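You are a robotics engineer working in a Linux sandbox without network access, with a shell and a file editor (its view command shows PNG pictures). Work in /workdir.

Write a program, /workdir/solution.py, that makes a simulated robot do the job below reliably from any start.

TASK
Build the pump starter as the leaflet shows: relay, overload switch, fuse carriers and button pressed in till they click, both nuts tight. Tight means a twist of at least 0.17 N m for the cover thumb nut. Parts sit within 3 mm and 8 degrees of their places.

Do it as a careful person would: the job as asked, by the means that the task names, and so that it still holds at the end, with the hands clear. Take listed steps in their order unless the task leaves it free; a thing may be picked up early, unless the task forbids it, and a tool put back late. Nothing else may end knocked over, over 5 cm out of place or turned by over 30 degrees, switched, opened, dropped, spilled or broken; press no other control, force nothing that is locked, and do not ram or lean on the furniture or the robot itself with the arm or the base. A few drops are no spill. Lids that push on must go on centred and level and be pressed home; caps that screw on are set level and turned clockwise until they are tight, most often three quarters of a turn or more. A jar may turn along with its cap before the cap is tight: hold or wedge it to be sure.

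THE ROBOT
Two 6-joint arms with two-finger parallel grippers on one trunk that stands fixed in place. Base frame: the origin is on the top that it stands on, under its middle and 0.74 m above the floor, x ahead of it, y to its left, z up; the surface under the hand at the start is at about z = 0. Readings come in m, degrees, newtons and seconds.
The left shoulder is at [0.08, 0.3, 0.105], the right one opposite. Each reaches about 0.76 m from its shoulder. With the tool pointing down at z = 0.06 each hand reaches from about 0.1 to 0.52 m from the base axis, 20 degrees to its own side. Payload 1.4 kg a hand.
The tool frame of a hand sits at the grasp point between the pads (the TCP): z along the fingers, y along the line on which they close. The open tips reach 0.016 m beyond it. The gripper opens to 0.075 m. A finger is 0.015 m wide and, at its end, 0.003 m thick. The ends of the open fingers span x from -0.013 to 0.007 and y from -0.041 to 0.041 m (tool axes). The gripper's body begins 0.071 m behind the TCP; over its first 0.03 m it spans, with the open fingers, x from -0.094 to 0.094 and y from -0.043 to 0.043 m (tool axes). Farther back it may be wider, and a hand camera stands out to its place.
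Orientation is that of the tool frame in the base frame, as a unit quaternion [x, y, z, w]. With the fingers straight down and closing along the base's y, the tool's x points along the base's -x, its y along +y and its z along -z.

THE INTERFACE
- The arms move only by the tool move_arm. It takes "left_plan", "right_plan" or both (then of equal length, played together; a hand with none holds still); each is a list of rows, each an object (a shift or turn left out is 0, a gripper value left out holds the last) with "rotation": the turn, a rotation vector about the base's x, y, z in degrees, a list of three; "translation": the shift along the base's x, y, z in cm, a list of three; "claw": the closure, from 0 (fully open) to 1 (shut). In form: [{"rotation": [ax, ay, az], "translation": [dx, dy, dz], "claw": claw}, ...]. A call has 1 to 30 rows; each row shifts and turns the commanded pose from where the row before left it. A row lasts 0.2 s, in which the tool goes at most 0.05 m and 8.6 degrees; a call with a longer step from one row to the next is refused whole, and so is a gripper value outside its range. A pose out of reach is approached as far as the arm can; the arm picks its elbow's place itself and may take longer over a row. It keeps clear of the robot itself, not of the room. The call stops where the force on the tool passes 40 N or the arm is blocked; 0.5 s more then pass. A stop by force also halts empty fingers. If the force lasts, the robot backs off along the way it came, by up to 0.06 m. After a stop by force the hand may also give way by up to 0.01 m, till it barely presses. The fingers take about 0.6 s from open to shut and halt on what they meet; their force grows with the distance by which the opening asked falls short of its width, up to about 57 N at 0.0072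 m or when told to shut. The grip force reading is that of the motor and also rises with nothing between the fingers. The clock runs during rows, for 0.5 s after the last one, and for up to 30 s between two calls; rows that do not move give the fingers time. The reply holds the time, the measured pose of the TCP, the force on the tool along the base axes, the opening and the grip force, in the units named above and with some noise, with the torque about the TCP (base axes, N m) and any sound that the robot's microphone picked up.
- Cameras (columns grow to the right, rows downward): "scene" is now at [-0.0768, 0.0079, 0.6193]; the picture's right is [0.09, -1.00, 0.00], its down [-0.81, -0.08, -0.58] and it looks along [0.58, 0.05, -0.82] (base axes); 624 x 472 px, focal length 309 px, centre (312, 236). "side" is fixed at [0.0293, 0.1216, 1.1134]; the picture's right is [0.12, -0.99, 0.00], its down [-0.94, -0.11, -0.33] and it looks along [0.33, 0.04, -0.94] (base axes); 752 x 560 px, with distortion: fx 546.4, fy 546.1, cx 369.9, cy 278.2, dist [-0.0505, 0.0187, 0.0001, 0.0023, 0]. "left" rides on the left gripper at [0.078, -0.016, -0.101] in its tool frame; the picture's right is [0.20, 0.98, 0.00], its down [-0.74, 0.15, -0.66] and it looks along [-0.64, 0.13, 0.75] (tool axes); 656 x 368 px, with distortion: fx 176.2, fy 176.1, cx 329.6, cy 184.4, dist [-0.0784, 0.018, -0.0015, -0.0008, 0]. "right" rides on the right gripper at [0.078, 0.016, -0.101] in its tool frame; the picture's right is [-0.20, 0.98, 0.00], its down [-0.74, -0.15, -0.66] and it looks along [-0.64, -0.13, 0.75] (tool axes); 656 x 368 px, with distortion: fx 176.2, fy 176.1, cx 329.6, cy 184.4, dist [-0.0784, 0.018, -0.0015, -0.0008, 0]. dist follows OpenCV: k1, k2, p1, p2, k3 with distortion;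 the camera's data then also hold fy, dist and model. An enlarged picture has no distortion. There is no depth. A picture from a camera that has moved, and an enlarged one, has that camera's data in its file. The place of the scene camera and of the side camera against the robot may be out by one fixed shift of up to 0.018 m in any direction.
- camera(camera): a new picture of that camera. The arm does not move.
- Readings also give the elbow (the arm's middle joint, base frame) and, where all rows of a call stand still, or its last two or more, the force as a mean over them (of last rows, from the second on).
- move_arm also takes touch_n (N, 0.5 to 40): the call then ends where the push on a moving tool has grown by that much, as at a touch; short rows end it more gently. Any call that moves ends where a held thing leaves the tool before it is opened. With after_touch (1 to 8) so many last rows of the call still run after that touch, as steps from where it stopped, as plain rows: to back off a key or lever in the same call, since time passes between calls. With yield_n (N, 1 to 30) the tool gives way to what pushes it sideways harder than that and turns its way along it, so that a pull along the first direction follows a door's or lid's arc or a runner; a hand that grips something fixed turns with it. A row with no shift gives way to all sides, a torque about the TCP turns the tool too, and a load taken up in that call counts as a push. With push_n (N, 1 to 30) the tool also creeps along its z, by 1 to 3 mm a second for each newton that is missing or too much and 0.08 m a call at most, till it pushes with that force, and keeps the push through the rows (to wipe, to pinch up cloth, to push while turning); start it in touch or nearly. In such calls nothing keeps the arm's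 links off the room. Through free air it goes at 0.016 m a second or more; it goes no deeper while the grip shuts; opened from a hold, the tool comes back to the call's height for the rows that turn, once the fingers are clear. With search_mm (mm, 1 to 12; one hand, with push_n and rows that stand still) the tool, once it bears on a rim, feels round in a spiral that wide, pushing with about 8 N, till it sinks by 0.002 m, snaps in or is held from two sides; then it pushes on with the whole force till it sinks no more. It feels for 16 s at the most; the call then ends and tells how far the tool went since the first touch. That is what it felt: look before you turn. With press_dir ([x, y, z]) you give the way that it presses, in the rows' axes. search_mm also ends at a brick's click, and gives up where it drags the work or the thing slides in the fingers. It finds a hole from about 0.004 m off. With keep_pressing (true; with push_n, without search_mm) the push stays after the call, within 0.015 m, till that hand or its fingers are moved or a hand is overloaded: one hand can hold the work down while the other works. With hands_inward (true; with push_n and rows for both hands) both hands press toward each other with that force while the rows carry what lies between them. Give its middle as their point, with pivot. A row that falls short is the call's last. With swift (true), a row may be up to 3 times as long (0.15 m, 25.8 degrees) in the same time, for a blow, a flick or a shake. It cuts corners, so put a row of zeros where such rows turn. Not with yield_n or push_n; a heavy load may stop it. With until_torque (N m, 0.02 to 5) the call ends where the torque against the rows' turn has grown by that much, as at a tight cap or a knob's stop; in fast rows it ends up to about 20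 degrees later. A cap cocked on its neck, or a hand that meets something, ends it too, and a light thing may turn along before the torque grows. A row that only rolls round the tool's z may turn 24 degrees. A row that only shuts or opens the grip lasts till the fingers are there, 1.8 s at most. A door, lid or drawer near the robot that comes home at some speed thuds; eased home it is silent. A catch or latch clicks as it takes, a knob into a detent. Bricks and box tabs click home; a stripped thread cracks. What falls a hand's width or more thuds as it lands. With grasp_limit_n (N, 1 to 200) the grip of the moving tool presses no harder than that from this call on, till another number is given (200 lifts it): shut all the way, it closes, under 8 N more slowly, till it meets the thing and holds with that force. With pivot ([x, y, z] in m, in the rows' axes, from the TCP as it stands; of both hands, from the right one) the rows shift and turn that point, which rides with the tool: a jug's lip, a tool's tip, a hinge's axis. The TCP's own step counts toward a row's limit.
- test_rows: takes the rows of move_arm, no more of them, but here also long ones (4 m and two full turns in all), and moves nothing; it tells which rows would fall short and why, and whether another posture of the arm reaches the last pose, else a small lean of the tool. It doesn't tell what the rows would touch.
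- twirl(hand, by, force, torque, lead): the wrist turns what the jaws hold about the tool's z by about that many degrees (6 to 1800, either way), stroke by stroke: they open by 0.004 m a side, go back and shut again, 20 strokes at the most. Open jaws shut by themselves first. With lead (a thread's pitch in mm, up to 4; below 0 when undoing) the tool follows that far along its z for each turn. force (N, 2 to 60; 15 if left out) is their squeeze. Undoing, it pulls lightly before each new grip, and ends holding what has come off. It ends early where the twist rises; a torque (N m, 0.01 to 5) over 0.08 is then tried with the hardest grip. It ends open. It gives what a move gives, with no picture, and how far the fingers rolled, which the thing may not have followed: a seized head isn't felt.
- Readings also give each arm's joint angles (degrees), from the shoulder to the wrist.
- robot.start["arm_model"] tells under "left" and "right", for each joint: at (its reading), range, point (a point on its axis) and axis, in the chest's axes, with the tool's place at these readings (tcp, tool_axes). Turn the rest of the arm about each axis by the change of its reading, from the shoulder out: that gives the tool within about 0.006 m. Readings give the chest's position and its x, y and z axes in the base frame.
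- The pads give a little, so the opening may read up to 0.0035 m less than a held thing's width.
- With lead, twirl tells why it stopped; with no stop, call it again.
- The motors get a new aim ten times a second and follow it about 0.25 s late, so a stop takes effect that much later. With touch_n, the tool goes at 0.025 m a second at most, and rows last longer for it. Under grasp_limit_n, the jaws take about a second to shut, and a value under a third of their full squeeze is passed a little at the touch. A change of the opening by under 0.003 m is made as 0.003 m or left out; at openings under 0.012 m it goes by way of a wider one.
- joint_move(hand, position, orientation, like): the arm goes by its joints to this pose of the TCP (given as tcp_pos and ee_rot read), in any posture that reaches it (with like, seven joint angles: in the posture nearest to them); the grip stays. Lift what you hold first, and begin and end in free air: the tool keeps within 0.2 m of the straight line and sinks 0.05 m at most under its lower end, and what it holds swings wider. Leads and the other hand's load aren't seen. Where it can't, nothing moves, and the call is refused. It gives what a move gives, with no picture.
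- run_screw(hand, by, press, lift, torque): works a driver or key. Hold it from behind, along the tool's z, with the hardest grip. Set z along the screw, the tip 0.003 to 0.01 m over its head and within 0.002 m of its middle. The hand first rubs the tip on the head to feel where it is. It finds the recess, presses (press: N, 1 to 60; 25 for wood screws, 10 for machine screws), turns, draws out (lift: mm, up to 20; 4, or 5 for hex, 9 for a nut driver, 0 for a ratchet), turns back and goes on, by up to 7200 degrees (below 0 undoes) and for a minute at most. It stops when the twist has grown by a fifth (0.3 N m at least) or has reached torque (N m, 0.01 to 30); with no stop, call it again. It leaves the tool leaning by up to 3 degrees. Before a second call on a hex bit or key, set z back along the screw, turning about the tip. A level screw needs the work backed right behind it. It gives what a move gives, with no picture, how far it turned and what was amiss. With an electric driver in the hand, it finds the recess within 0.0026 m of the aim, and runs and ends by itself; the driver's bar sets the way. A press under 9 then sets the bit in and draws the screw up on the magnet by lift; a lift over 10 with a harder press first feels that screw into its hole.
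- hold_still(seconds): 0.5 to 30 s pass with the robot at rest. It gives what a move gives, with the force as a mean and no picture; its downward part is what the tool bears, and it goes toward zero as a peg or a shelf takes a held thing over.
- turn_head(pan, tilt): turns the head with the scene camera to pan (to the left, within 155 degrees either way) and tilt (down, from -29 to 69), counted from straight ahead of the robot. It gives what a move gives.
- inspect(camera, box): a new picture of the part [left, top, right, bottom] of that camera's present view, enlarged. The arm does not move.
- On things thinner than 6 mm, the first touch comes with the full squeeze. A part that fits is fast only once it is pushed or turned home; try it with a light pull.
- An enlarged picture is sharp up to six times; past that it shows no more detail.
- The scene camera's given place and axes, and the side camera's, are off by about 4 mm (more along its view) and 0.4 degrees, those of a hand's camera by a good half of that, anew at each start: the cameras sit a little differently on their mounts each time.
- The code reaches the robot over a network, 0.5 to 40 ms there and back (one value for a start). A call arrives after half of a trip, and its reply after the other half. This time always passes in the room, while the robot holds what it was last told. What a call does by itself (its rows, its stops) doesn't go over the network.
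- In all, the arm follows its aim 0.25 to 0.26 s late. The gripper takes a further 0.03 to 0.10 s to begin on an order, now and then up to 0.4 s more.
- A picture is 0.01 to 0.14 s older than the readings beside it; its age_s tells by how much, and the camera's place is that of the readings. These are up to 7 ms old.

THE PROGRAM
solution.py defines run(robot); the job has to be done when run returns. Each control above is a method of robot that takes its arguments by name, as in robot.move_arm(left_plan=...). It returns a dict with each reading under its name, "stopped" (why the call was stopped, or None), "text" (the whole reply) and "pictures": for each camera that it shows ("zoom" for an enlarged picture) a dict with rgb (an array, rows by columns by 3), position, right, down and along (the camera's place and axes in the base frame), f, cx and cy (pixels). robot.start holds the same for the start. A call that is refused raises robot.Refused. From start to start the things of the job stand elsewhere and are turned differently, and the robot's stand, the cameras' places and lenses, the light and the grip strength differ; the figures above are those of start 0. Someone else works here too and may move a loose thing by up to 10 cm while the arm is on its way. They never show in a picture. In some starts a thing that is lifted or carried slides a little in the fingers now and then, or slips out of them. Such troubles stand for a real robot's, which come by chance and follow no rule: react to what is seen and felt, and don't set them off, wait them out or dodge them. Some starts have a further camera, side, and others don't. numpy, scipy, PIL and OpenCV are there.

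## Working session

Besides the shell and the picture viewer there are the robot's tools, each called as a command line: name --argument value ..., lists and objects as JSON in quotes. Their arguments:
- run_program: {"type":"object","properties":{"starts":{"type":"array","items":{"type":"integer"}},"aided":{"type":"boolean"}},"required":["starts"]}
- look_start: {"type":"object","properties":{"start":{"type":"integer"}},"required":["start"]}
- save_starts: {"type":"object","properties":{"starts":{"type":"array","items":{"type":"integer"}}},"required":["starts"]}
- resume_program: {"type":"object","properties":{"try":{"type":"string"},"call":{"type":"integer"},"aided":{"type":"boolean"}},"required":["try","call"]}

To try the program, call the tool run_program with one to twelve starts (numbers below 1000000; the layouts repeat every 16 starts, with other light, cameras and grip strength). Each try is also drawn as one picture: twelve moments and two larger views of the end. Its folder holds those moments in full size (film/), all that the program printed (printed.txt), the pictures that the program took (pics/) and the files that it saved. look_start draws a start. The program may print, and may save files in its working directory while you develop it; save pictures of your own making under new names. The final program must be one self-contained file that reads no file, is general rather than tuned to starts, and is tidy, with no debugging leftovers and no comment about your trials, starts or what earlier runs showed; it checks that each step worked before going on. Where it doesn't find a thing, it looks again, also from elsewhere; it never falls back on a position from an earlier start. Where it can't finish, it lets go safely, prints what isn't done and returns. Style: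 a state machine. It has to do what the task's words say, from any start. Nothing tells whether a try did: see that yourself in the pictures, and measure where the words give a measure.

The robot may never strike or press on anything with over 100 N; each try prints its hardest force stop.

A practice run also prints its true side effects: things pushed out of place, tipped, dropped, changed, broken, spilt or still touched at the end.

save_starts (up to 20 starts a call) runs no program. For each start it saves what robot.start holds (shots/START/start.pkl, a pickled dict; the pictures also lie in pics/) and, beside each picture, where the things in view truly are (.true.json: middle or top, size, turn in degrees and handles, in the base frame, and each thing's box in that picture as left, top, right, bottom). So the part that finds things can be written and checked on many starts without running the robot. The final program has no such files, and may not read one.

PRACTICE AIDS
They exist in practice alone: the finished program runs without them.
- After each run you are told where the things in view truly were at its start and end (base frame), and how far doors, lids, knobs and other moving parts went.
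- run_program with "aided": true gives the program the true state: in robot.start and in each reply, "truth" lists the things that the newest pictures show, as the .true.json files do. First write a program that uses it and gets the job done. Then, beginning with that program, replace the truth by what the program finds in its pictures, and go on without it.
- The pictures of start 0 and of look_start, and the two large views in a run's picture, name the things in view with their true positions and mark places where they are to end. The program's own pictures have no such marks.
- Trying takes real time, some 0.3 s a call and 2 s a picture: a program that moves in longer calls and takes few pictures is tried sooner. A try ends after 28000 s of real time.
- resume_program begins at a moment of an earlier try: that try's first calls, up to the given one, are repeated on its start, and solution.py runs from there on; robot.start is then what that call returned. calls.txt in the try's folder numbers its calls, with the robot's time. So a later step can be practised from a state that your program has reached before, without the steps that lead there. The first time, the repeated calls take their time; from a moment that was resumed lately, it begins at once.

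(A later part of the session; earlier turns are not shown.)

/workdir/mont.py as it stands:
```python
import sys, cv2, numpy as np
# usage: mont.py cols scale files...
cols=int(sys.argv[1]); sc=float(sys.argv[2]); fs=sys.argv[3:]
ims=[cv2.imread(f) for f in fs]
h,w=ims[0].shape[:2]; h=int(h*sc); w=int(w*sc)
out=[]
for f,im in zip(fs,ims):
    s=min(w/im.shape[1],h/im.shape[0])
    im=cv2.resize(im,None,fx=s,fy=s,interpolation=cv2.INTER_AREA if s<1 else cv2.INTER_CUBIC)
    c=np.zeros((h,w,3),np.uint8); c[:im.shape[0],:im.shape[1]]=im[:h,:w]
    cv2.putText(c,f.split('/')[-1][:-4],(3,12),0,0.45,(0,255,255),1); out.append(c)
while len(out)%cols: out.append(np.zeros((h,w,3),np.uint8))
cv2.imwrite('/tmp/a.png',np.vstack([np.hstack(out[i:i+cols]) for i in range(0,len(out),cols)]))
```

View /tmp/a.png

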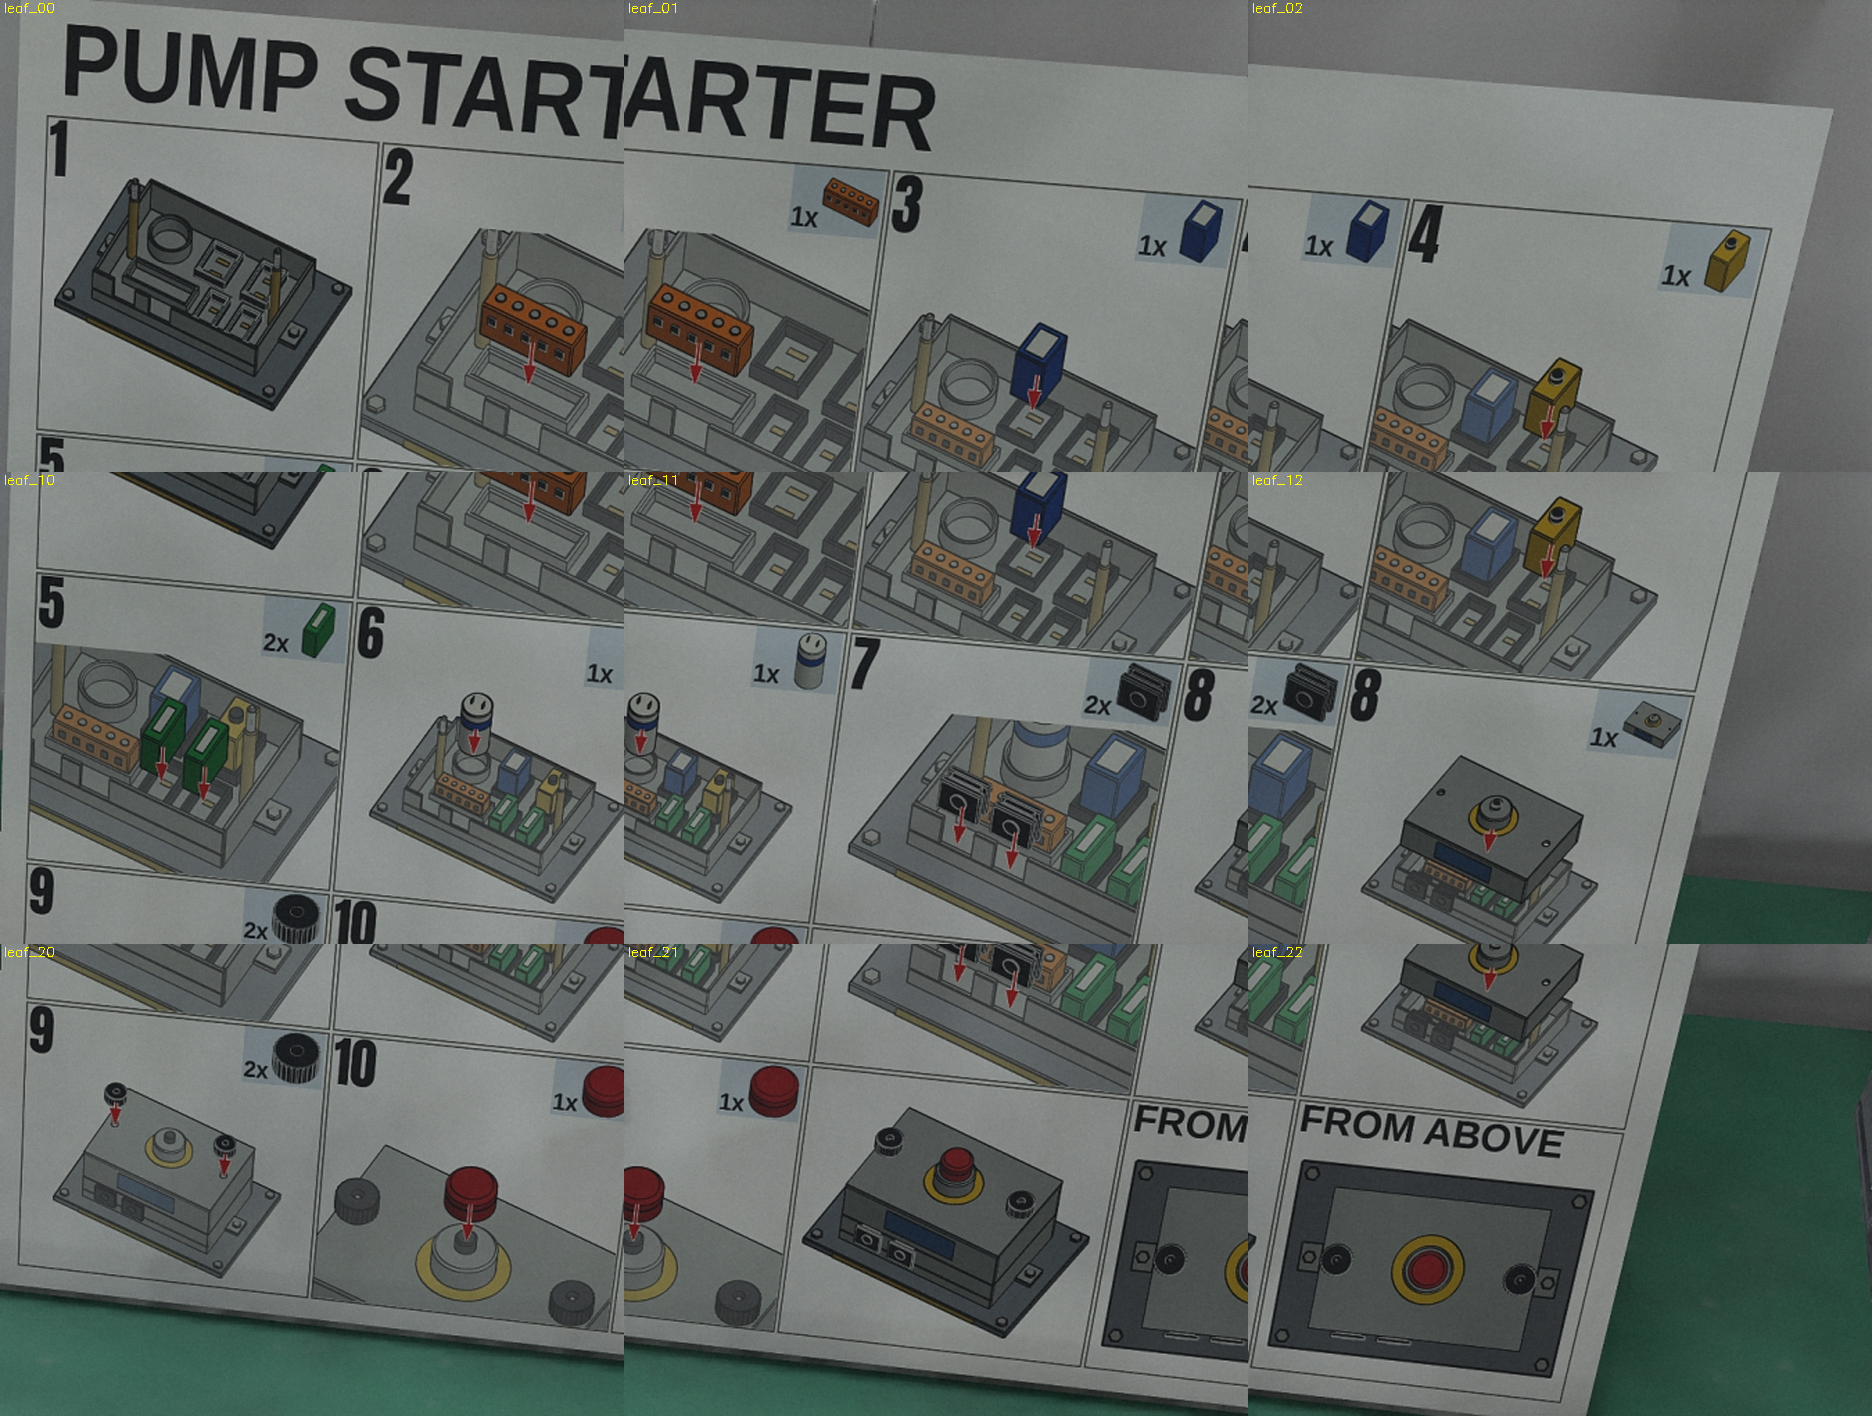

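```bash
cd /workdir; python3 mont.py 2 1.4 runs/003_start14/base.png runs/003_start14/cover.png
```

```text
(no output)
```

View /tmp/a.png

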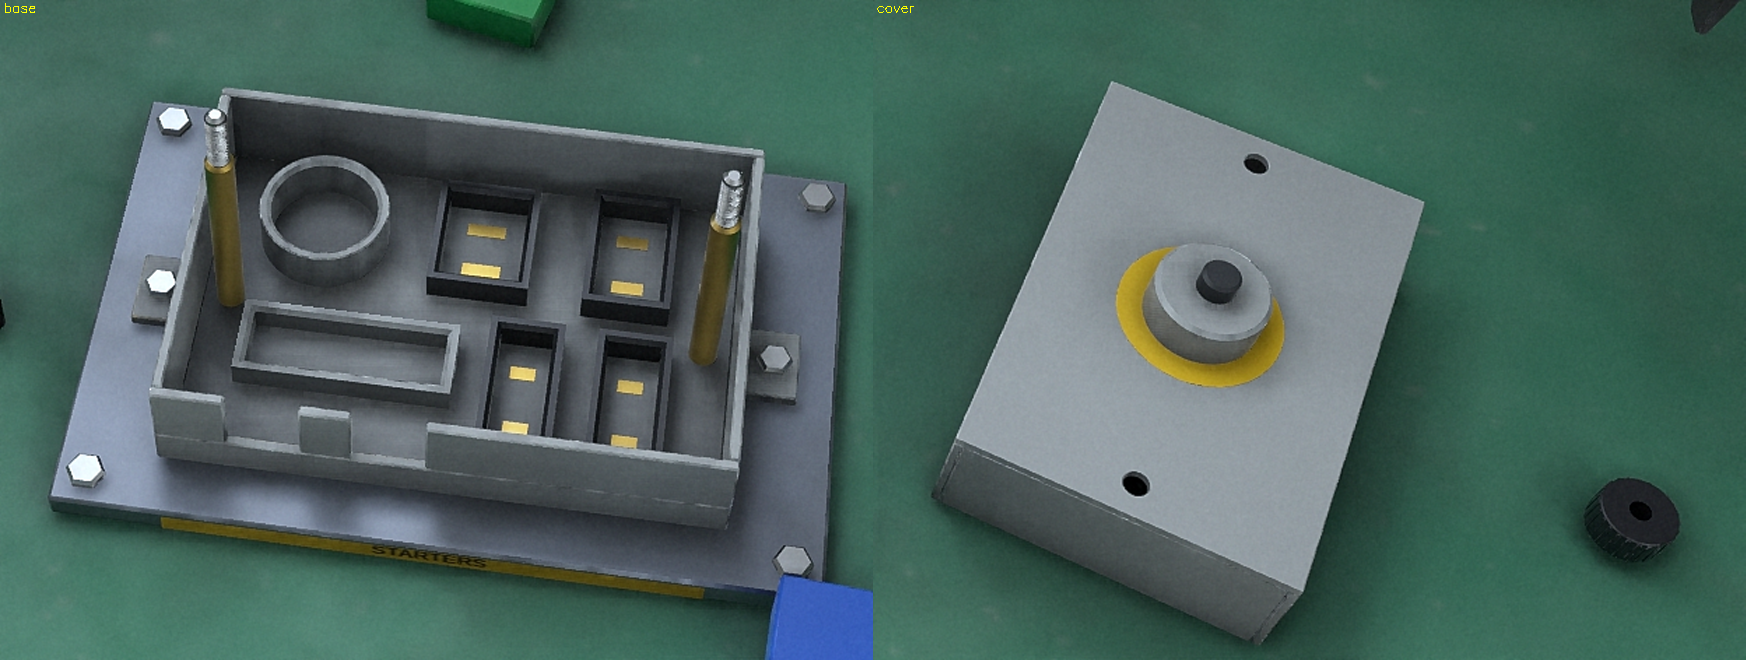

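View /workdir/runs/003_start14/film.png

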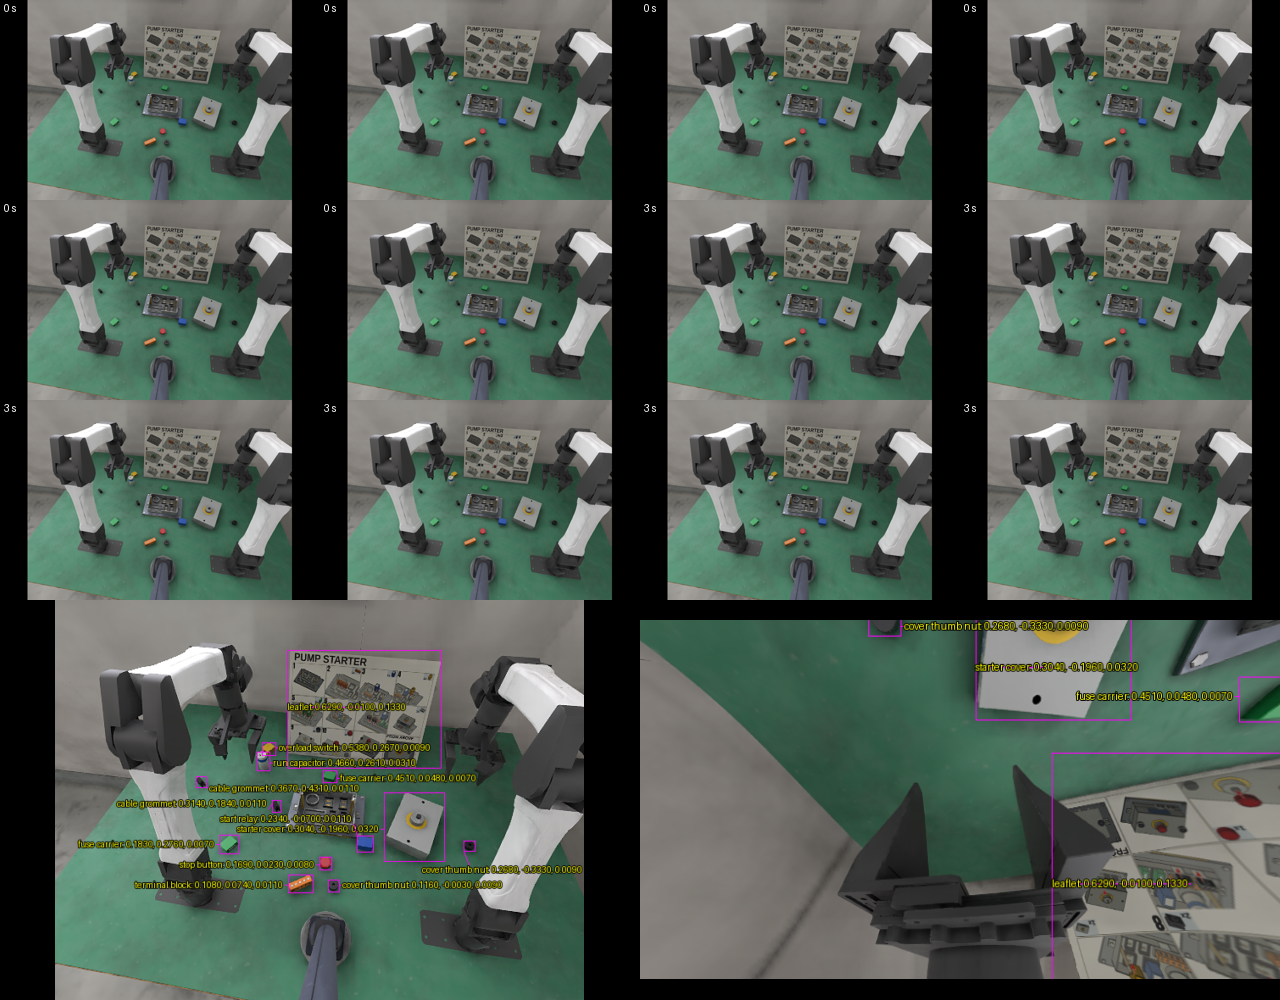

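```bash
cd /workdir; mkdir -p dev; cat > dev/kin0.py <<'EOF'
import pickle, numpy as np, json, glob
from scipy.spatial.transform import Rotation as Rot
def model(s, side):
    m=s['arm_model'][side]
    return m
def fk_poe(m,q):
    R=np.eye(3); t=np.zeros(3); pts=[];axs=[]
    for a,p,q0,qi in zip(m['axis'],m['point'],m['at'],q):
        a=np.array(a);p=np.array(p)
        pts.append(R@p+t); axs.append(R@a)
        if np.linalg.norm(a)<.5: continue
        Ri=Rot.from_rotvec(a/np.linalg.norm(a)*np.radians(qi-q0)).as_matrix()
        t=R@(p-Ri@p)+t; R=R@Ri
    return R@np.array(m['tcp'])+t, R@np.array(m['tool_axes']).T, np.array(pts), np.array(axs)
np.set_printoptions(precision=4,suppress=True,linewidth=150)
for i in [0,5,9]:
    s=pickle.load(open(f'shots/{i}/start.pkl','rb'))
    for side in ['left','right']:
        p,R,pts,axs=fk_poe(s['arm_model'][side],[0,0,0,90,90,90,0])
        print(i,side,p,R.ravel()); 
        if i==0: print(np.c_[pts,axs])
for i in range(16):
    s=pickle.load(open(f'shots/{i}/start.pkl','rb'))
    T={}
    for f in glob.glob(f'shots/{i}/pics/*.true.json'):
        for t in json.load(open(f))['things']: T[(t['name'],tuple(t['centre']))]=t
    print(i, s['chest position'], s['head pan, tilt'], list(s['pictures']), s['pictures']['scene']['f'], s['pictures']['left']['f'], len(T), set((t['name'][-8:],t['tilt']) for t in T.values() if t['tilt']), set(tuple(t['size']) for t in T.values()).__len__())
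EOF
python3 dev/kin0.py
```

```text
0 left [0.281  0.3    0.0837] [-1.     -0.0001  0.0001 -0.0001  1.     -0.0001 -0.0001 -0.0001 -1.0001]
[[ 0.06    0.3    -0.0409  0.      0.     -1.    ]
 [ 0.08    0.2999  0.      0.      1.      0.    ]
 [ 0.08    0.2999  0.      0.      0.      0.    ]
 [ 0.08    0.3     0.264   0.      1.      0.    ]
 [ 0.325   0.3     0.324   0.      1.      0.    ]
 [ 0.3645  0.3     0.2501  1.      0.0001  0.0001]
 [ 0.325   0.3     0.2147 -0.0001  0.0001  1.0001]]
0 right [ 0.281  -0.3     0.0837] [-1.     -0.     -0.0001 -0.0001  1.      0.      0.0001 -0.     -1.    ]
[[ 0.06   -0.3    -0.0409  0.      0.      1.    ]
 [ 0.08   -0.3     0.     -0.      1.      0.    ]
 [ 0.08   -0.3     0.      0.      0.      0.    ]
 [ 0.08   -0.3     0.264  -0.      1.      0.    ]
 [ 0.325  -0.3     0.324  -0.      1.      0.    ]
 [ 0.3645 -0.3     0.25   -1.     -0.0001  0.0001]
 [ 0.325  -0.2999  0.2147 -0.0001  0.     -1.    ]]
5 left [0.281  0.3    0.0837] [-1.      0.0001  0.0001  0.0001  1.     -0.     -0.0001 -0.     -1.    ]
5 right [ 0.281  -0.3     0.0837] [-1.     -0.0001  0.0001 -0.0001  1.      0.0001 -0.0001  0.0001 -1.    ]
9 left [0.2809 0.3    0.0837] [-1.      0.     -0.0002  0.      1.     -0.0001  0.0002 -0.0001 -1.    ]
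9 right [ 0.281  -0.3     0.0837] [-1.     -0.0001  0.     -0.0001  1.     -0.     -0.0001 -0.     -1.    ]
0 [0.0001, 0.0, 0.1049] [5.4, 54.7] ['scene', 'right', 'left', 'side'] 308.9 176.2 13 {(' carrier', 90), ('d switch', 90), ('rt relay', 90)} 10
1 [0.0, 0.0, 0.1051] [15.7, 57.5] ['scene', 'right', 'left', 'side'] 261.5 176.2 13 {(' carrier', 90), ('d switch', 90), ('rt relay', 90)} 10
2 [-0.0001, -0.0, 0.1049] [-9.5, 52.2] ['scene', 'right', 'left', 'side'] 312.1 176.2 13 {(' carrier', 90), ('d switch', 90), ('rt relay', 90)} 10
3 [0.0001, -0.0001, 0.1049] [-15.3, 51.0] ['scene', 'right', 'left', 'side'] 243.4 176.2 13 {(' carrier', 90), ('d switch', 90), ('rt relay', 90)} 10
4 [0.0, 0.0, 0.105] [-7.1, 56.5] ['scene', 'right', 'left', 'side'] 278.3 176.2 13 {(' carrier', 90), ('d switch', 90), ('rt relay', 90)} 10
5 [0.0, -0.0001, 0.1051] [15.7, 56.4] ['scene', 'right', 'left', 'side'] 247.4 176.2 13 {(' carrier', 90), ('d switch', 90), ('rt relay', 90)} 10
6 [0.0001, -0.0, 0.1049] [24.4, 57.1] ['scene', 'right', 'left', 'side'] 269.9 176.2 13 {(' carrier', 90), ('d switch', 90), ('rt relay', 90)} 10
7 [0.0001, 0.0001, 0.1049] [-9.3, 55.6] ['scene', 'right', 'left', 'side'] 285.4 176.2 13 {(' carrier', 90), ('d switch', 90), ('rt relay', 90)} 10
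8 [0.0, -0.0001, 0.1051] [-6.8, 57.7] ['scene', 'right', 'left', 'side'] 272.1 176.2 13 {(' carrier', 90), ('d switch', 90), ('rt relay', 90)} 10
9 [0.0001, 0.0, 0.1051] [-8.4, 60.5] ['scene', 'right', 'left', 'side'] 265.1 176.2 13 {(' carrier', 90), ('d switch', 90), ('rt relay', 90)} 10
10 [-0.0001, 0.0001, 0.1051] [-5.2, 55.7] ['scene', 'right', 'left', 'side'] 291.3 176.2 13 {(' carrier', 90), ('d switch', 90), ('rt relay', 90)} 10
11 [0.0, 0.0, 0.1049] [-18.5, 62.2] ['scene', 'right', 'left', 'side'] 256.5 176.2 13 {(' carrier', 90), ('d switch', 90), ('rt relay', 90)} 10
12 [0.0, 0.0, 0.105] [-24.1, 59.7] ['scene', 'right', 'left', 'side'] 288.3 176.2 13 {(' carrier', 90), ('d switch', 90), ('rt relay', 90)} 10
13 [0.0, -0.0, 0.1051] [-24.4, 60.7] ['scene', 'right', 'left', 'side'] 240.3 176.2 13 {(' carrier', 90), ('d switch', 90), ('rt relay', 90)} 10
14 [0.0001, -0.0002, 0.1049] [8.0, 53.9] ['scene', 'right', 'left', 'side'] 306.6 176.2 13 {(' carrier', 90), ('d switch', 90), ('rt relay', 90)} 10
15 [-0.0001, -0.0, 0.105] [-11.8, 55.3] ['scene', 'right', 'left', 'side'] 305.7 176.2 13 {(' carrier', 90), ('d switch', 90), ('rt relay', 90)} 10
```

```bash
cd /workdir; cat > dev/kin.py <<'EOF'
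import numpy as np
from scipy.spatial.transform import Rotation as Rot
SIGN={'left':1,'right':-1}
QMIN=np.array([-148,-88,2,-88,2,-118.]); QMAX=np.array([173,118,175,88,178,118.])
def rx(a): return Rot.from_rotvec([np.radians(a),0,0]).as_matrix()
def ry(a): return Rot.from_rotvec([0,np.radians(a),0]).as_matrix()
def rz(a): return Rot.from_rotvec([0,0,np.radians(a)]).as_matrix()
def T(R=np.eye(3),p=(0,0,0)):
    M=np.eye(4); M[:3,:3]=R; M[:3,3]=p; return M
DOWN=np.diag([-1.,1,-1])
def fk(side,q):
    s=SIGN[side]
    M=T(rz(-s*q[0]),(0.06,s*0.3,0.105))@T(ry(q[1]),(0.02,0,0))@T(ry(q[2]-90),(0,0,0.264))@T(ry(q[3]-90),(0.245,0,0.06))
    M=M@T(rx(s*(q[4]-90)),(0,0,-0.074))@T(rz(s*q[5]))@T(DOWN,(-0.044,0,-0.1663))
    return M
def ik(side,M):
    s=SIGN[side]; R=M[:3,:3]
    W=M[:3,3]-0.044*R[:,0]-0.1663*R[:,2]-np.array([0.06,s*0.3,0.105])
    yaw=np.degrees(np.arctan2(W[1],W[0])); R1=rz(-yaw)
    W=R1@W; z=R1@R[:,2]
    pitch=np.degrees(np.arctan2(-z[0],-z[2])); roll=np.degrees(np.arcsin(np.clip(z[1],-1,1)))
    Rl=rx(-roll)@ry(-pitch)@R1@R@DOWN
    q6=np.degrees(np.arctan2(Rl[1,0],Rl[0,0]))
    P=W+0.074*ry(pitch)[:,2]-np.array([0.02,0,0])
    d=np.hypot(P[0],P[2]); a,b=0.264,np.hypot(0.245,0.06)
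    c=(d*d-a*a-b*b)/(2*a*b)
    if abs(c)>1: return None
    e=np.arccos(c)
    q2=np.degrees(np.arctan2(P[0],P[2])-np.arctan2(b*np.sin(e),a+b*np.cos(e)))
    q3=np.degrees(e+np.arctan2(0.06,0.245))
    return np.array([-s*yaw,q2,q3,pitch+180-q2-q3,90+s*roll,s*q6])
def margin(side,M):
    q=ik(side,M)
    return -99 if q is None else min((q-QMIN).min(),(QMAX-q).min())
if __name__=='__main__':
    np.set_printoptions(precision=4,suppress=True,linewidth=170)
    print(fk('left',[0.36,25.99,73.89,82.46,89.64,0.39]))
    print(fk('right',[-15.38,3.51,100.39,76.77,89.67,-15.76]))
    for side in SIGN:
        q=np.array([20,30,80,50,60,40.]); print(ik(side,fk(side,q)))
    for j6 in (0,90):
      for tilt in (0,10,-20,-45):
        print('yaw',j6,'tilt(in+)',tilt)
        for z in (0.01,0.05,0.09,0.12,0.15,0.18):
            rs=[r for r in np.arange(0.05,0.8,0.005) if margin('left',T(ry(tilt)@rz(j6)@DOWN,(0.06+r,0.3,z)))>1]
            print('   z %.2f: %s'%(z,('%.3f-%.3f'%(rs[0],rs[-1]) if rs else '-')),end='')
        print()
EOF
python3 dev/kin.py
python3 - <<'EOF'
import json,glob,numpy as np
for i in range(16):
    T={}
    for f in glob.glob(f'/workdir/shots/{i}/pics/*.true.json'):
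        for t in json.load(open(f))['things']: T[(t['name'],tuple(t['centre']))]=t
    o=''
    for t in sorted(T.values(),key=lambda t:t['name']):
        x,y,_=t['centre']; n=t['name'].split()[-1][:3]
        o+=' %s %2.0f/%2.0f'%(n,100*np.hypot(x-.06,y-.3),100*np.hypot(x-.06,y+.3)) if n!='lea' else ''
    print('%2d'%i,o)
EOF
```

```text
[[-0.9992 -0.0008 -0.0409  0.3936]
 [-0.0005  1.     -0.006   0.2966]
 [ 0.0409 -0.006  -0.9991  0.1211]
 [ 0.      0.      0.      1.    ]]
[[-0.9999 -0.0066 -0.0097  0.2916]
 [-0.0066  0.9999  0.0087 -0.3751]
 [ 0.0097  0.0087 -0.9999  0.128 ]
 [ 0.      0.      0.      1.    ]]
[20. 30. 80. 50. 60. 40.]
[20. 30. 80. 50. 60. 40.]
yaw 0 tilt(in+) 0
   z 0.01: 0.050-0.465   z 0.05: 0.050-0.445   z 0.09: 0.050-0.415   z 0.12: 0.065-0.385   z 0.15: 0.110-0.335   z 0.18: -
yaw 0 tilt(in+) 10
   z 0.01: 0.050-0.415   z 0.05: 0.050-0.385   z 0.09: 0.050-0.345   z 0.12: 0.080-0.295   z 0.15: -   z 0.18: -
yaw 0 tilt(in+) -20
   z 0.01: 0.050-0.555   z 0.05: 0.050-0.540   z 0.09: 0.050-0.525   z 0.12: 0.050-0.505   z 0.15: 0.070-0.485   z 0.18: 0.095-0.460
yaw 0 tilt(in+) -45
   z 0.01: 0.130-0.660   z 0.05: 0.110-0.650   z 0.09: 0.090-0.640   z 0.12: 0.090-0.625   z 0.15: 0.090-0.610   z 0.18: 0.090-0.595
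yaw 90 tilt(in+) 0
   z 0.01: 0.050-0.510   z 0.05: 0.050-0.490   z 0.09: 0.060-0.460   z 0.12: 0.100-0.425   z 0.15: 0.150-0.375   z 0.18: -
yaw 90 tilt(in+) 10
   z 0.01: 0.050-0.450   z 0.05: 0.050-0.420   z 0.09: 0.070-0.375   z 0.12: 0.135-0.315   z 0.15: -   z 0.18: -
yaw 90 tilt(in+) -20
   z 0.01: 0.050-0.595   z 0.05: 0.050-0.585   z 0.09: 0.075-0.570   z 0.12: 0.085-0.555   z 0.15: 0.105-0.535   z 0.18: 0.125-0.515
yaw 90 tilt(in+) -45
   z 0.01: 0.050-0.695   z 0.05: 0.100-0.690   z 0.09: 0.120-0.680   z 0.12: 0.125-0.670   z 0.15: 0.130-0.655   z 0.18: 0.135-0.640
 0  gro 47/62 gro 44/57 nut 42/48 nut 45/41 car 42/67 car 23/60 swi 31/77 cap 45/73 rel 33/71 cov 45/26 but 25/41 blo 35/61
 1  gro 17/68 gro 21/45 nut 55/13 nut 32/33 car 32/76 car 42/81 swi 28/65 cap 26/36 rel 17/56 cov 43/39 but 41/26 blo 37/90
 2  gro 44/54 gro 29/38 nut 47/24 nut 73/25 car 55/46 car 54/55 swi 40/48 cap 34/61 rel 65/44 cov 76/40 but 64/16 blo 41/26
 3  gro 29/41 gro 39/59 nut 67/43 nut 64/22 car 43/29 car 19/62 swi 46/58 cap 35/49 rel 10/55 cov 83/30 but 68/33 blo 23/50
 4  gro 14/47 gro 35/31 nut 57/28 nut 74/17 car 25/65 car 11/53 swi 44/64 cap 33/29 rel 20/70 cov 73/31 but 69/15 blo 38/54
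 5  gro 35/72 gro 26/45 nut 43/26 nut 42/51 car 22/64 car 39/91 swi 15/50 cap 46/61 rel 17/68 cov 61/48 but 20/56 blo 28/78
 6  gro 12/51 gro 35/54 nut 33/58 nut 19/45 car 29/69 car 47/91 swi 26/78 cap 25/38 rel 18/67 cov 46/43 but 51/19 blo 37/80
 7  gro 27/39 gro 28/34 nut 39/30 nut 65/35 car 27/55 car 27/65 swi 57/48 cap 44/48 rel 50/56 cov 73/29 but 45/28 blo 36/38
 8  gro 33/55 gro 27/53 nut 52/25 nut 68/49 car 47/54 car 61/45 swi 44/67 cap 56/20 rel 34/35 cov 74/37 but 64/24 blo 49/62
 9  gro 32/56 gro 44/72 nut 63/19 nut 52/25 car 28/44 car 19/54 swi 41/34 cap 34/37 rel 15/49 cov 70/36 but 42/24 blo 28/35
10  gro 23/38 gro 29/59 nut 40/26 nut 70/45 car 29/43 car 29/68 swi 42/45 cap 38/50 rel 62/47 cov 74/32 but 64/34 blo 53/54
11  gro 37/27 gro 23/40 nut 61/45 nut 76/44 car 58/14 car 34/56 swi 50/26 cap 35/46 rel 42/34 cov 82/38 but 63/20 blo 38/41
12  gro 28/47 gro 38/57 nut 62/21 nut 71/17 car 40/27 car 47/18 swi 22/53 cap 52/42 rel 52/24 cov 86/40 but 72/48 blo 45/41
13  gro 13/47 gro 41/55 nut 41/29 nut 87/39 car 51/52 car 39/62 swi 53/23 cap 40/48 rel 47/58 cov 70/34 but 54/11 blo 34/33
14  gro 28/55 gro 33/79 nut 67/21 nut 31/30 car 13/59 car 47/52 swi 48/74 cap 41/69 rel 41/29 cov 55/27 but 30/34 blo 23/38
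15  gro 34/38 gro 18/49 nut 32/32 nut 72/36 car 39/72 car 35/51 swi 28/53 cap 61/45 rel 54/47 cov 47/20 but 77/32 blo 41/54
```

```bash
cd /workdir; cat > dev/ex.py <<'EOF'
import numpy as np, time, pickle, json
from kin import *
np.set_printoptions(precision=4,suppress=True,linewidth=170)
def pose(r,side): return T(Rot.from_quat(r[side+'_ee_rot']).as_matrix(), r[side+'_tcp_pos'])
def joints(r,side): return np.delete(np.array(r[side+'_joint angles']),2)
def rv(R): return np.degrees(Rot.from_matrix(R).as_rotvec())
class Arm:
    def __init__(s,robot,side):
        s.robot=robot; s.side=side; s.r=robot.start; s.cmd=pose(s.r,side)
    def now(s): return pose(s.r,s.side)
    def rows(s,M,step=0.03,turn=7):
        d=M[:3,3]-s.cmd[:3,3]; w=rv(M[:3,:3]@s.cmd[:3,:3].T)
        n=int(max(1,np.ceil(np.linalg.norm(d)/step),np.ceil(np.linalg.norm(w)/turn)))
        return [dict(translation=list(100*d/n),rotation=list(w/n)) for _ in range(n)]
    def go(s,M,claw=None,still=0,step=0.03,**kw):
        rows=s.rows(M,step)+[dict(translation=[0,0,0]) for _ in range(still)]
        if claw is not None: rows[0]['claw']=claw
        s.r=s.robot.move_arm(**{s.side+'_plan':rows},**kw); s.cmd=M.copy()
        return s.r
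    def err(s):
        N=s.now(); return np.r_[1000*(N[:3,3]-s.cmd[:3,3]), rv(N[:3,:3]@s.cmd[:3,:3].T)]
def proj(p,X):
    X=np.atleast_2d(X)-p['position']; z=X@p['along']; x=X@p['right']/z; y=X@p['down']/z
    if 'dist' in p:
        k1,k2,p1,p2,k3=p['dist']; r2=x*x+y*y; g=1+k1*r2+k2*r2*r2
        x,y=x*g+2*p1*x*y+p2*(r2+2*x*x), y*g+p1*(r2+2*y*y)+2*p2*x*y
    return np.c_[p['f']*x+p['cx'],p.get('fy',p['f'])*y+p['cy']]
EOF
cat > solution.py <<'EOF'
import sys; sys.path.insert(0,'/workdir/dev')
from ex import *
def run(robot):
    L=Arm(robot,'left')
    t=time.time(); r=L.go(T(DOWN,(0.30,0.2,0.14))); print(time.time()-t, L.err()); print(r['text']); print(type(r), list(r), type(r['pictures']), list(r['pictures']))
    for k in range(2):
        t=time.time(); r=robot.hold_still(seconds=0.5); L.r=r; print('hold',time.time()-t, L.err())
    for d in [(1,0,0)]*4+[(-1,0,0)]*4+[(0,1,0)]*4+[(0,-1,0)]*4+[(0,0,-1)]*4+[(0,0,1)]*4:
        M=L.cmd.copy(); M[:3,3]+=np.array(d)*0.002
        t=time.time(); r=L.go(M); print(d,'%.2f'%(time.time()-t), L.err().round(1), np.array(r['left_tcp_pos'])*1000, r['left_force'], r['time'])
    t=time.time(); r=robot.camera(camera='left'); print('cam',time.time()-t, list(r), r['text'])
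    t=time.time(); r=robot.inspect(camera='left',box=[200,50,460,200]); print('insp',time.time()-t, list(r))
    t=time.time(); r=robot.turn_head(pan=0,tilt=55); print('head',time.time()-t, list(r['pictures']))
    t=time.time(); r=robot.test_rows(left_plan=[dict(translation=[0,0,20])]); print('test',time.time()-t, r)
    print(robot.start.keys())
EOF
```

```text
(no output)
```

run_program --starts '[14]'

```text
start 14: the program ran to its end; ended at 22 s after 31 calls; force stops 0; side effects: none; picture: runs/004_start14/film.png
truly, at the start (base frame, m): run capacitor middle [0.466, 0.261, 0.031], turned 163.0 degrees; terminal block middle [0.108, 0.074, 0.011], turned -57.0 degrees; cable grommet middle [0.314, 0.184, 0.011], turned 38.0 degrees; cable grommet middle [0.367, 0.431, 0.011], turned 54.0 degrees; starter cover middle [0.304, -0.196, 0.032], turned -20.0 degrees; start relay middle [0.234, -0.07, 0.011], turned 87.0 degrees; overload switch middle [0.538, 0.267, 0.009], turned -33.0 degrees; fuse carrier middle [0.183, 0.276, 0.007], turned 59.0 degrees; fuse carrier middle [0.451, 0.048, 0.007], turned 167.0 degrees; cover thumb nut middle [0.268, -0.333, 0.009], turned -10.0 degrees; cover thumb nut middle [0.116, -0.003, 0.009], turned -17.0 degrees; stop button middle [0.169, 0.023, 0.008], turned 113.0 degrees; leaflet middle [0.629, -0.01, 0.133], turned -91.0 degrees
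truly, at the end (base frame, m): run capacitor middle [0.466, 0.261, 0.031], turned 163.0 degrees; terminal block middle [0.108, 0.074, 0.011], turned -57.0 degrees; cable grommet middle [0.314, 0.184, 0.011], turned 38.0 degrees; cable grommet middle [0.367, 0.431, 0.011], turned 54.0 degrees; starter cover middle [0.304, -0.196, 0.032], turned -20.0 degrees; start relay middle [0.234, -0.07, 0.011], turned 87.0 degrees; overload switch middle [0.538, 0.267, 0.009], turned -33.0 degrees; fuse carrier middle [0.183, 0.276, 0.007], turned 59.0 degrees; fuse carrier middle [0.451, 0.048, 0.007], turned 167.0 degrees; cover thumb nut middle [0.268, -0.333, 0.009], turned -10.0 degrees; cover thumb nut middle [0.116, -0.003, 0.009], turned -17.0 degrees; stop button middle [0.169, 0.023, 0.008], turned 113.0 degrees; leaflet middle [0.629, -0.01, 0.133], turned -91.0 degrees
-0.3] [300.8 200.4 138.7] [1.3, 0.2, 0.4] 9.3
(0, 1, 0) 0.46 [ 0.2 -0.1 -1.6 -0.3  0.2 -0.1] [300.2 201.9 138.4] [3.8, -0.8, 1.5] 10.1
(0, 1, 0) 0.47 [ 0.6 -1.1 -1.5 -0.3  0.2 -0.2] [300.6 202.9 138.5] [0.6, -0.6, -0.2] 10.8
(0, 1, 0) 1.13 [ 1.1 -1.2 -0.8 -0.3  0.  -0.1] [301.1 204.8 139.2] [1.7, -1.8, 0.7] 11.5
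(0, 1, 0) 0.54 [ 0.9 -1.2 -1.4 -0.3  0.1 -0.1] [300.9 206.8 138.6] [1.9, -0.4, 0.9] 12.2
(0, -1, 0) 0.45 [ 0.4 -0.1 -1.  -0.3  0.1 -0.3] [300.4 205.9 139. ] [-1.1, 0.7, -1.5] 12.9
(0, -1, 0) 0.44 [-0.2  0.5 -1.  -0.3  0.1 -0.3] [299.8 204.5 139. ] [-1.4, 0.9, -0.2] 13.6
(0, -1, 0) 0.49 [-0.3  0.6 -1.2 -0.3  0.1 -0.3] [299.7 202.6 138.8] [2.0, 1.3, 1.1] 14.3
(0, -1, 0) 0.44 [-1.   1.  -1.2 -0.3  0.1 -0.3] [299.  201.  138.8] [-3.1, 1.4, -1.2] 15.0
(0, 0, -1) 0.44 [-0.5  0.9  0.7 -0.3 -0.1 -0.3] [299.5 200.9 138.7] [-3.6, 2.1, -2.1] 15.8
(0, 0, -1) 0.42 [ 1.   0.4  2.2 -0.5 -0.3 -0.3] [301.  200.4 138.2] [-0.1, 0.7, 1.0] 16.4
(0, 0, -1) 0.97 [ 0.8  0.   2.6 -0.5 -0.3 -0.3] [300.8 200.  136.6] [1.5, -0.5, 2.2] 17.2
(0, 0, -1) 0.47 [ 1.1 -0.4  2.4 -0.5 -0.3 -0.3] [301.1 199.6 134.4] [0.2, 0.6, 2.0] 17.9
(0, 0, 1) 0.45 [ 0.7 -0.3  0.6 -0.5 -0.2 -0.3] [300.7 199.7 134.6] [0.1, 0.3, 0.9] 18.6
(0, 0, 1) 0.42 [-0.1  0.9 -0.7 -0.3  0.  -0.1] [299.9 200.9 135.3] [2.9, -0.6, 0.8] 19.3
(0, 0, 1) 0.42 [-0.7  0.1 -1.1 -0.3  0.1 -0.3] [299.3 200.1 136.9] [-0.7, 1.1, -2.0] 20.0
(0, 0, 1) 0.45 [-0.5  0.2 -0.8 -0.3  0.1 -0.3] [299.5 200.2 139.2] [-2.0, 0.3, -2.2] 20.7
cam 0.9599127769470215 ['stopped', 'text', 'taken', 'pictures'] taken
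insp 0.6735353469848633 ['stopped', 'text', '2.32 times; it has an f, cx and cy of its own', 'pictures']
head 0.5711960792541504 []
test 0.3849670886993408 {'stopped': None, 'text': 'left hand would fall short: row 1 (row 1: joint 4 at its end (1 is at the shoulder); short by 0.164 m and 0.0 degrees; no clear posture reaches the last pose from here)', 'left hand would fall short': 'row 1 (row 1: joint 4 at its end (1 is at the shoulder); short by 0.164 m and 0.0 degrees; no clear posture reaches the last pose from here)', 'pictures': {}}
dict_keys(['stopped', 'text', 'time', 'left_tcp_pos', 'left_ee_rot', 'left_force', 'left_wrist_torque', 'left_finger_gap', 'left_finger_force', 'left_joint angles', 'left_elbow', 'right_tcp_pos', 'right_ee_rot', 'right_force', 'right_wrist_torque', 'right_finger_gap', 'right_finger_force', 'right_joint angles', 'right_elbow', 'chest position', 'chest axes', 'head pan, tilt', 'pictures', 'arm_model'])
```

```bash
cd /workdir; cat $(ls -d runs/* | tail -1)/printed.txt | cut -c1-700 | head -36; ls $(ls -d runs/* | tail -1)/pics | wc -l
```

```text
0.9647603034973145 [ 3.1    -0.2    -0.5    -0.3438  0.3438 -0.3438]
time: 1.6
left_tcp_pos: [0.3031, 0.1998, 0.1395]
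left_ee_rot: [0.003, 1.0, -0.003, -0.003]
left_force: [4.3, -0.4, 1.4]
left_wrist_torque: [-0.02, -0.04, -0.12]
left_finger_gap: 0.0751
left_finger_force: 0.0
left_joint angles: [19.1, 7.1, 0.0, 93.8, 79.3, 89.7, 18.8]
left_elbow: [0.1101, 0.283, 0.367]
right_tcp_pos: [0.3976, -0.2967, 0.1177]
right_ee_rot: [-0.008, 1.0, 0.003, -0.018]
right_force: [0.3, 0.3, -0.4]
right_wrist_torque: [-0.03, -0.05, -0.01]
right_finger_gap: 0.0751
right_finger_force: 0.0
right_joint angles: [0.4, 26.7, 0.0, 73.6, 81.8, 89.7, -0.5]
right_elbow: [0.1981, -0.2989, 0.3411]
left joints allow a turn about the tool's z of: [140.0, -100.0]
chest position: [0.0001, -0.0002, 0.1049]
chest axes: [[1.0, 0.0, 0.0], [0.0, 1.0, 0.0], [0.0, 0.0, 1.0]]
head pan, tilt: [8.0, 53.9]
<class 'dict'> ['stopped', 'text', 'time', 'left_tcp_pos', 'left_ee_rot', 'left_force', 'left_wrist_torque', 'left_finger_gap', 'left_finger_force', 'left_joint angles', 'left_elbow', 'right_tcp_pos', 'right_ee_rot', 'right_force', 'right_wrist_torque', 'right_finger_gap', 'right_finger_force', 'right_joint angles', 'right_elbow', "left joints allow a turn about the tool's z of", 'chest position', 'chest axes', 'head pan, tilt', 'pictures'] <class 'dict'> []
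hold 0.6006381511688232 [ 3.      0.     -0.8    -0.2292  0.2292 -0.3438]
hold 0.6130757331848145 [ 2.9     0.     -0.8    -0.2292  0.2292 -0.3438]
(1, 0, 0) 0.51 [ 1.4 -0.2 -0.4 -0.3  0.1 -0.3] [303.4 199.8 139.6] [7.2, -3.1, 2.6] 4.4
(1, 0, 0) 0.47 [-0.6 -0.1 -0.7 -0.3  0.2 -0.3] [303.4 199.9 139.3] [-0.5, 0.8, -0.7] 5.1
(1, 0, 0) 0.98 [-0.9 -0.4  0.3 -0.5 -0.1 -0.2] [305.1 199.6 140.3] [-2.6, 1.7, -2.4] 5.8
(1, 0, 0) 0.45 [-1.2 -1.4  0.3 -0.5 -0.1 -0.3] [306.8 198.6 140.3] [-5.2, 1.8, -4.0] 6.5
(-1, 0, 0) 0.47 [ 0.6 -0.8 -0.4 -0.5  0.  -0.2] [306.6 199.2 139.6] [2.5, -0.6, 0.5] 7.2
(-1, 0, 0) 0.46 [ 0.8 -1.1 -0.3 -0.5  0.  -0.3] [304.8 198.9 139.7] [1.6, 1.0, -2.1] 7.9
(-1, 0, 0) 0.45 [ 0.5 -0.2 -0.6 -0.3  0.1 -0.3] [302.5 199.8 139.4] [2.7, -0.1, 1.6] 8.6
(-1, 0, 0) 0.47 [ 0.8  0.4 -1.3 -0.3  0.2 -0.3] [300.8 200.4 138.7] [1.3, 0.2, 0.4] 9.3
(0, 1, 0) 0.46 [ 0.2 -0.1 -1.6 -0.3  0.2 -0.1] [300.2 201.9 138.4] [3.8, -0.8, 1.5] 10.1
(0, 1, 0) 0.47 [ 0.6 -1.1 -1.5 -0.3  0.2 -0.2] [300.6 202.9 138.5] [0.6, -0.6, -0.2] 10.8
(0, 1, 0) 1.13 [ 1.1 -1.2 -0.8 -0.3  0.  -0.1] [301.1 204.8 139.2] [1.7, -1.8, 0.7] 11.5
12
```

```bash
cd /workdir; cat >> dev/ex.py <<'EOF'
LOG=[]
def snap(robot,cam,name,centre=None,half=None,zoom=None,r=None,ref=None):
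    """picture; with centre (3D) and zoom an enlarged one"""
    if centre is None: p=robot.camera(camera=cam)['pictures'][cam]
    else:
        h,w=ref['rgb'].shape[:2]; u,v=proj(ref,centre)[0]; a,b=w/zoom/2,h/zoom/2
        u=np.clip(u,a,w-a); v=np.clip(v,b,h-b)
        p=robot.inspect(camera=cam,box=[int(u-a),int(v-b),int(u+a),int(v+b)])['pictures']['zoom']
    LOG.append(dict(name=name,cam=cam,pic=p,r=None if r is None else {k:v for k,v in r.items() if k not in('pictures','text')}))
    from PIL import Image; Image.fromarray(p['rgb']).save(name+'.png')
    return p
def save(): pickle.dump(LOG,open('log.pkl','wb')); print(' '*2500)
EOF
cat > solution.py <<'EOF'
import sys; sys.path.insert(0,'/workdir/dev')
from ex import *
def run(robot):
    L=Arm(robot,'left'); R=Arm(robot,'right')
    sc=robot.start['pictures']['scene']; sd=robot.start['pictures']['side']
    B=np.array([0.325,0.02,0.02])
    for i,d in enumerate([(0.03,0.05),(0.03,-0.05),(-0.03,0.05),(-0.03,-0.05)]):
        snap(robot,'scene',f'sc_base{i}',B+np.r_[d,0],zoom=8,ref=sc)
    snap(robot,'scene','sc_base',B,zoom=5.5,ref=sc)
    snap(robot,'side','sd_base',B,zoom=6,ref=sd)
    L.go(T(DOWN,(0.3,0.35,0.15)))
    for i,t in enumerate(robot.start['truth']):
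        if t['name']!='leaflet':
            snap(robot,'scene',f'p{i}_sc',t['centre'],zoom=6 if 'starter' in t['name'] else 12,ref=sc)
    k=0
    for A,s in ((L,1),(R,-1)):
        for (x,y,z,yaw,tilt) in [(0.33,0.02,0.125,0,0),(0.32,0.02+0.0*s,0.115,-45,0),(0.32,0.02,0.115,-90,0),(0.30,0.0,0.115,-135,0),(0.33,0.06,0.115,30,0),(0.33,0.02,0.16,-50,-20),(0.30,0.02,0.12,60,-10)]:
            az=np.degrees(np.arctan2(y-0.3*s,x-0.06))
            M=T(rz(az)@ry(tilt)@rz(yaw*s-az)@DOWN,(x,y,z))
            print(A.side,ik(A.side,M),margin(A.side,M))
            if margin(A.side,M)<0: continue
            A.go(M,still=1); 
            p=snap(robot,A.side,f'h{k}',r=A.r)
            snap(robot,A.side,f'h{k}z',B,zoom=1.8,ref=p,r=A.r)
            if k in(0,2,4): 
                snap(robot,'scene',f'g{k}',M[:3,3]+[0,0,0.03],zoom=3.5,ref=sc,r=A.r)
            k+=1
        A.go(T(DOWN,(0.3,0.35*s,0.15)))
    save()
EOF
```

```text
(no output)
```

run_program --starts '[14]' --aided true

```text
start 14: the program ran to its end; ended at 52 s after 54 calls; force stops 0; side effects: none; picture: runs/005_start14/film.png
truly, at the start (base frame, m): run capacitor middle [0.466, 0.261, 0.031], turned 163.0 degrees; terminal block middle [0.108, 0.074, 0.011], turned -57.0 degrees; cable grommet middle [0.314, 0.184, 0.011], turned 38.0 degrees; cable grommet middle [0.367, 0.431, 0.011], turned 54.0 degrees; starter cover middle [0.304, -0.196, 0.032], turned -20.0 degrees; start relay middle [0.234, -0.07, 0.011], turned 87.0 degrees; overload switch middle [0.538, 0.267, 0.009], turned -33.0 degrees; fuse carrier middle [0.183, 0.276, 0.007], turned 59.0 degrees; fuse carrier middle [0.451, 0.048, 0.007], turned 167.0 degrees; cover thumb nut middle [0.268, -0.333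, 0.009], turned -10.0 degrees; cover thumb nut middle [0.116, -0.003, 0.009], turned -17.0 degrees; stop button middle [0.169, 0.023, 0.008], turned 113.0 degrees; leaflet middle [0.629, -0.01, 0.133], turned -91.0 degrees
truly, at the end (base frame, m): run capacitor middle [0.466, 0.261, 0.031], turned 163.0 degrees; terminal block middle [0.108, 0.074, 0.011], turned -57.0 degrees; cable grommet middle [0.314, 0.184, 0.011], turned 38.0 degrees; cable grommet middle [0.367, 0.431, 0.011], turned 54.0 degrees; starter cover middle [0.304, -0.196, 0.032], turned -20.0 degrees; start relay middle [0.234, -0.07, 0.011], turned 87.0 degrees; overload switch middle [0.538, 0.267, 0.009], turned -33.0 degrees; fuse carrier middle [0.183, 0.276, 0.007], turned 59.0 degrees; fuse carrier middle [0.451, 0.048, 0.007], turned 167.0 degrees; cover thumb nut middle [0.268, -0.333, 0.009], turned -10.0 degrees; cover thumb nut middle [0.116, -0.003, 0.009], turned -17.0 degrees; stop button middle [0.169, 0.023, 0.008], turned 113.0 degrees
```

```bash
cd /workdir; D=$(ls -d runs/* | tail -1); cat $D/printed.txt | cut -c1-200 | head -36; python3 mont.py 4 0.7 $(ls $D/p*_sc.png | sort -V)
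```

```text
left [41.724  35.2793 58.2546 86.4661 90.     41.724 ] 1.5338572485715218
left [46.9021 36.4059 58.7307 84.8634 90.      1.9021] 3.1365660817806997
left [ 51.254   33.2969  63.7158  82.9872  90.     -38.746 ] 5.012752421269923
left [ 57.7536  26.9633  73.3888  79.6479  90.     -77.2464] 8.352110284108562
left [35.2813 23.5126 78.3808 78.1066 90.     65.2813] 9.893444434876614
left [46.5078 17.571  76.1118 66.3177 90.1594 -3.5204] 21.682270536023182
left [ 42.1328   9.4641  96.8592  63.7554  88.7416 102.242 ] 15.757958945069703
right [45.5422 45.1746 41.4803 93.3451 90.     45.5422] -5.3451226980863
right [50.3374 47.356  39.9486 92.6955 90.      5.3374] -4.695486608602124
right [ 54.4623  43.6184  46.574   89.8076  90.     -35.5377] -1.8076090819778017
right [ 57.7536  26.9633  73.3888  79.6479  90.     -77.2464] 8.352110284108562
right [47.6492 47.9586 38.8592 93.1822 90.     77.6492] -5.182219145100561
right [49.861  25.1253 65.6135 69.2613 90.0058 -0.14  ] 18.738731882551264
right [ 46.6112  15.7038  89.3027  65.0569  88.8704 106.7094] 11.290602723510318
                                                                                                                                                                                                        
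```

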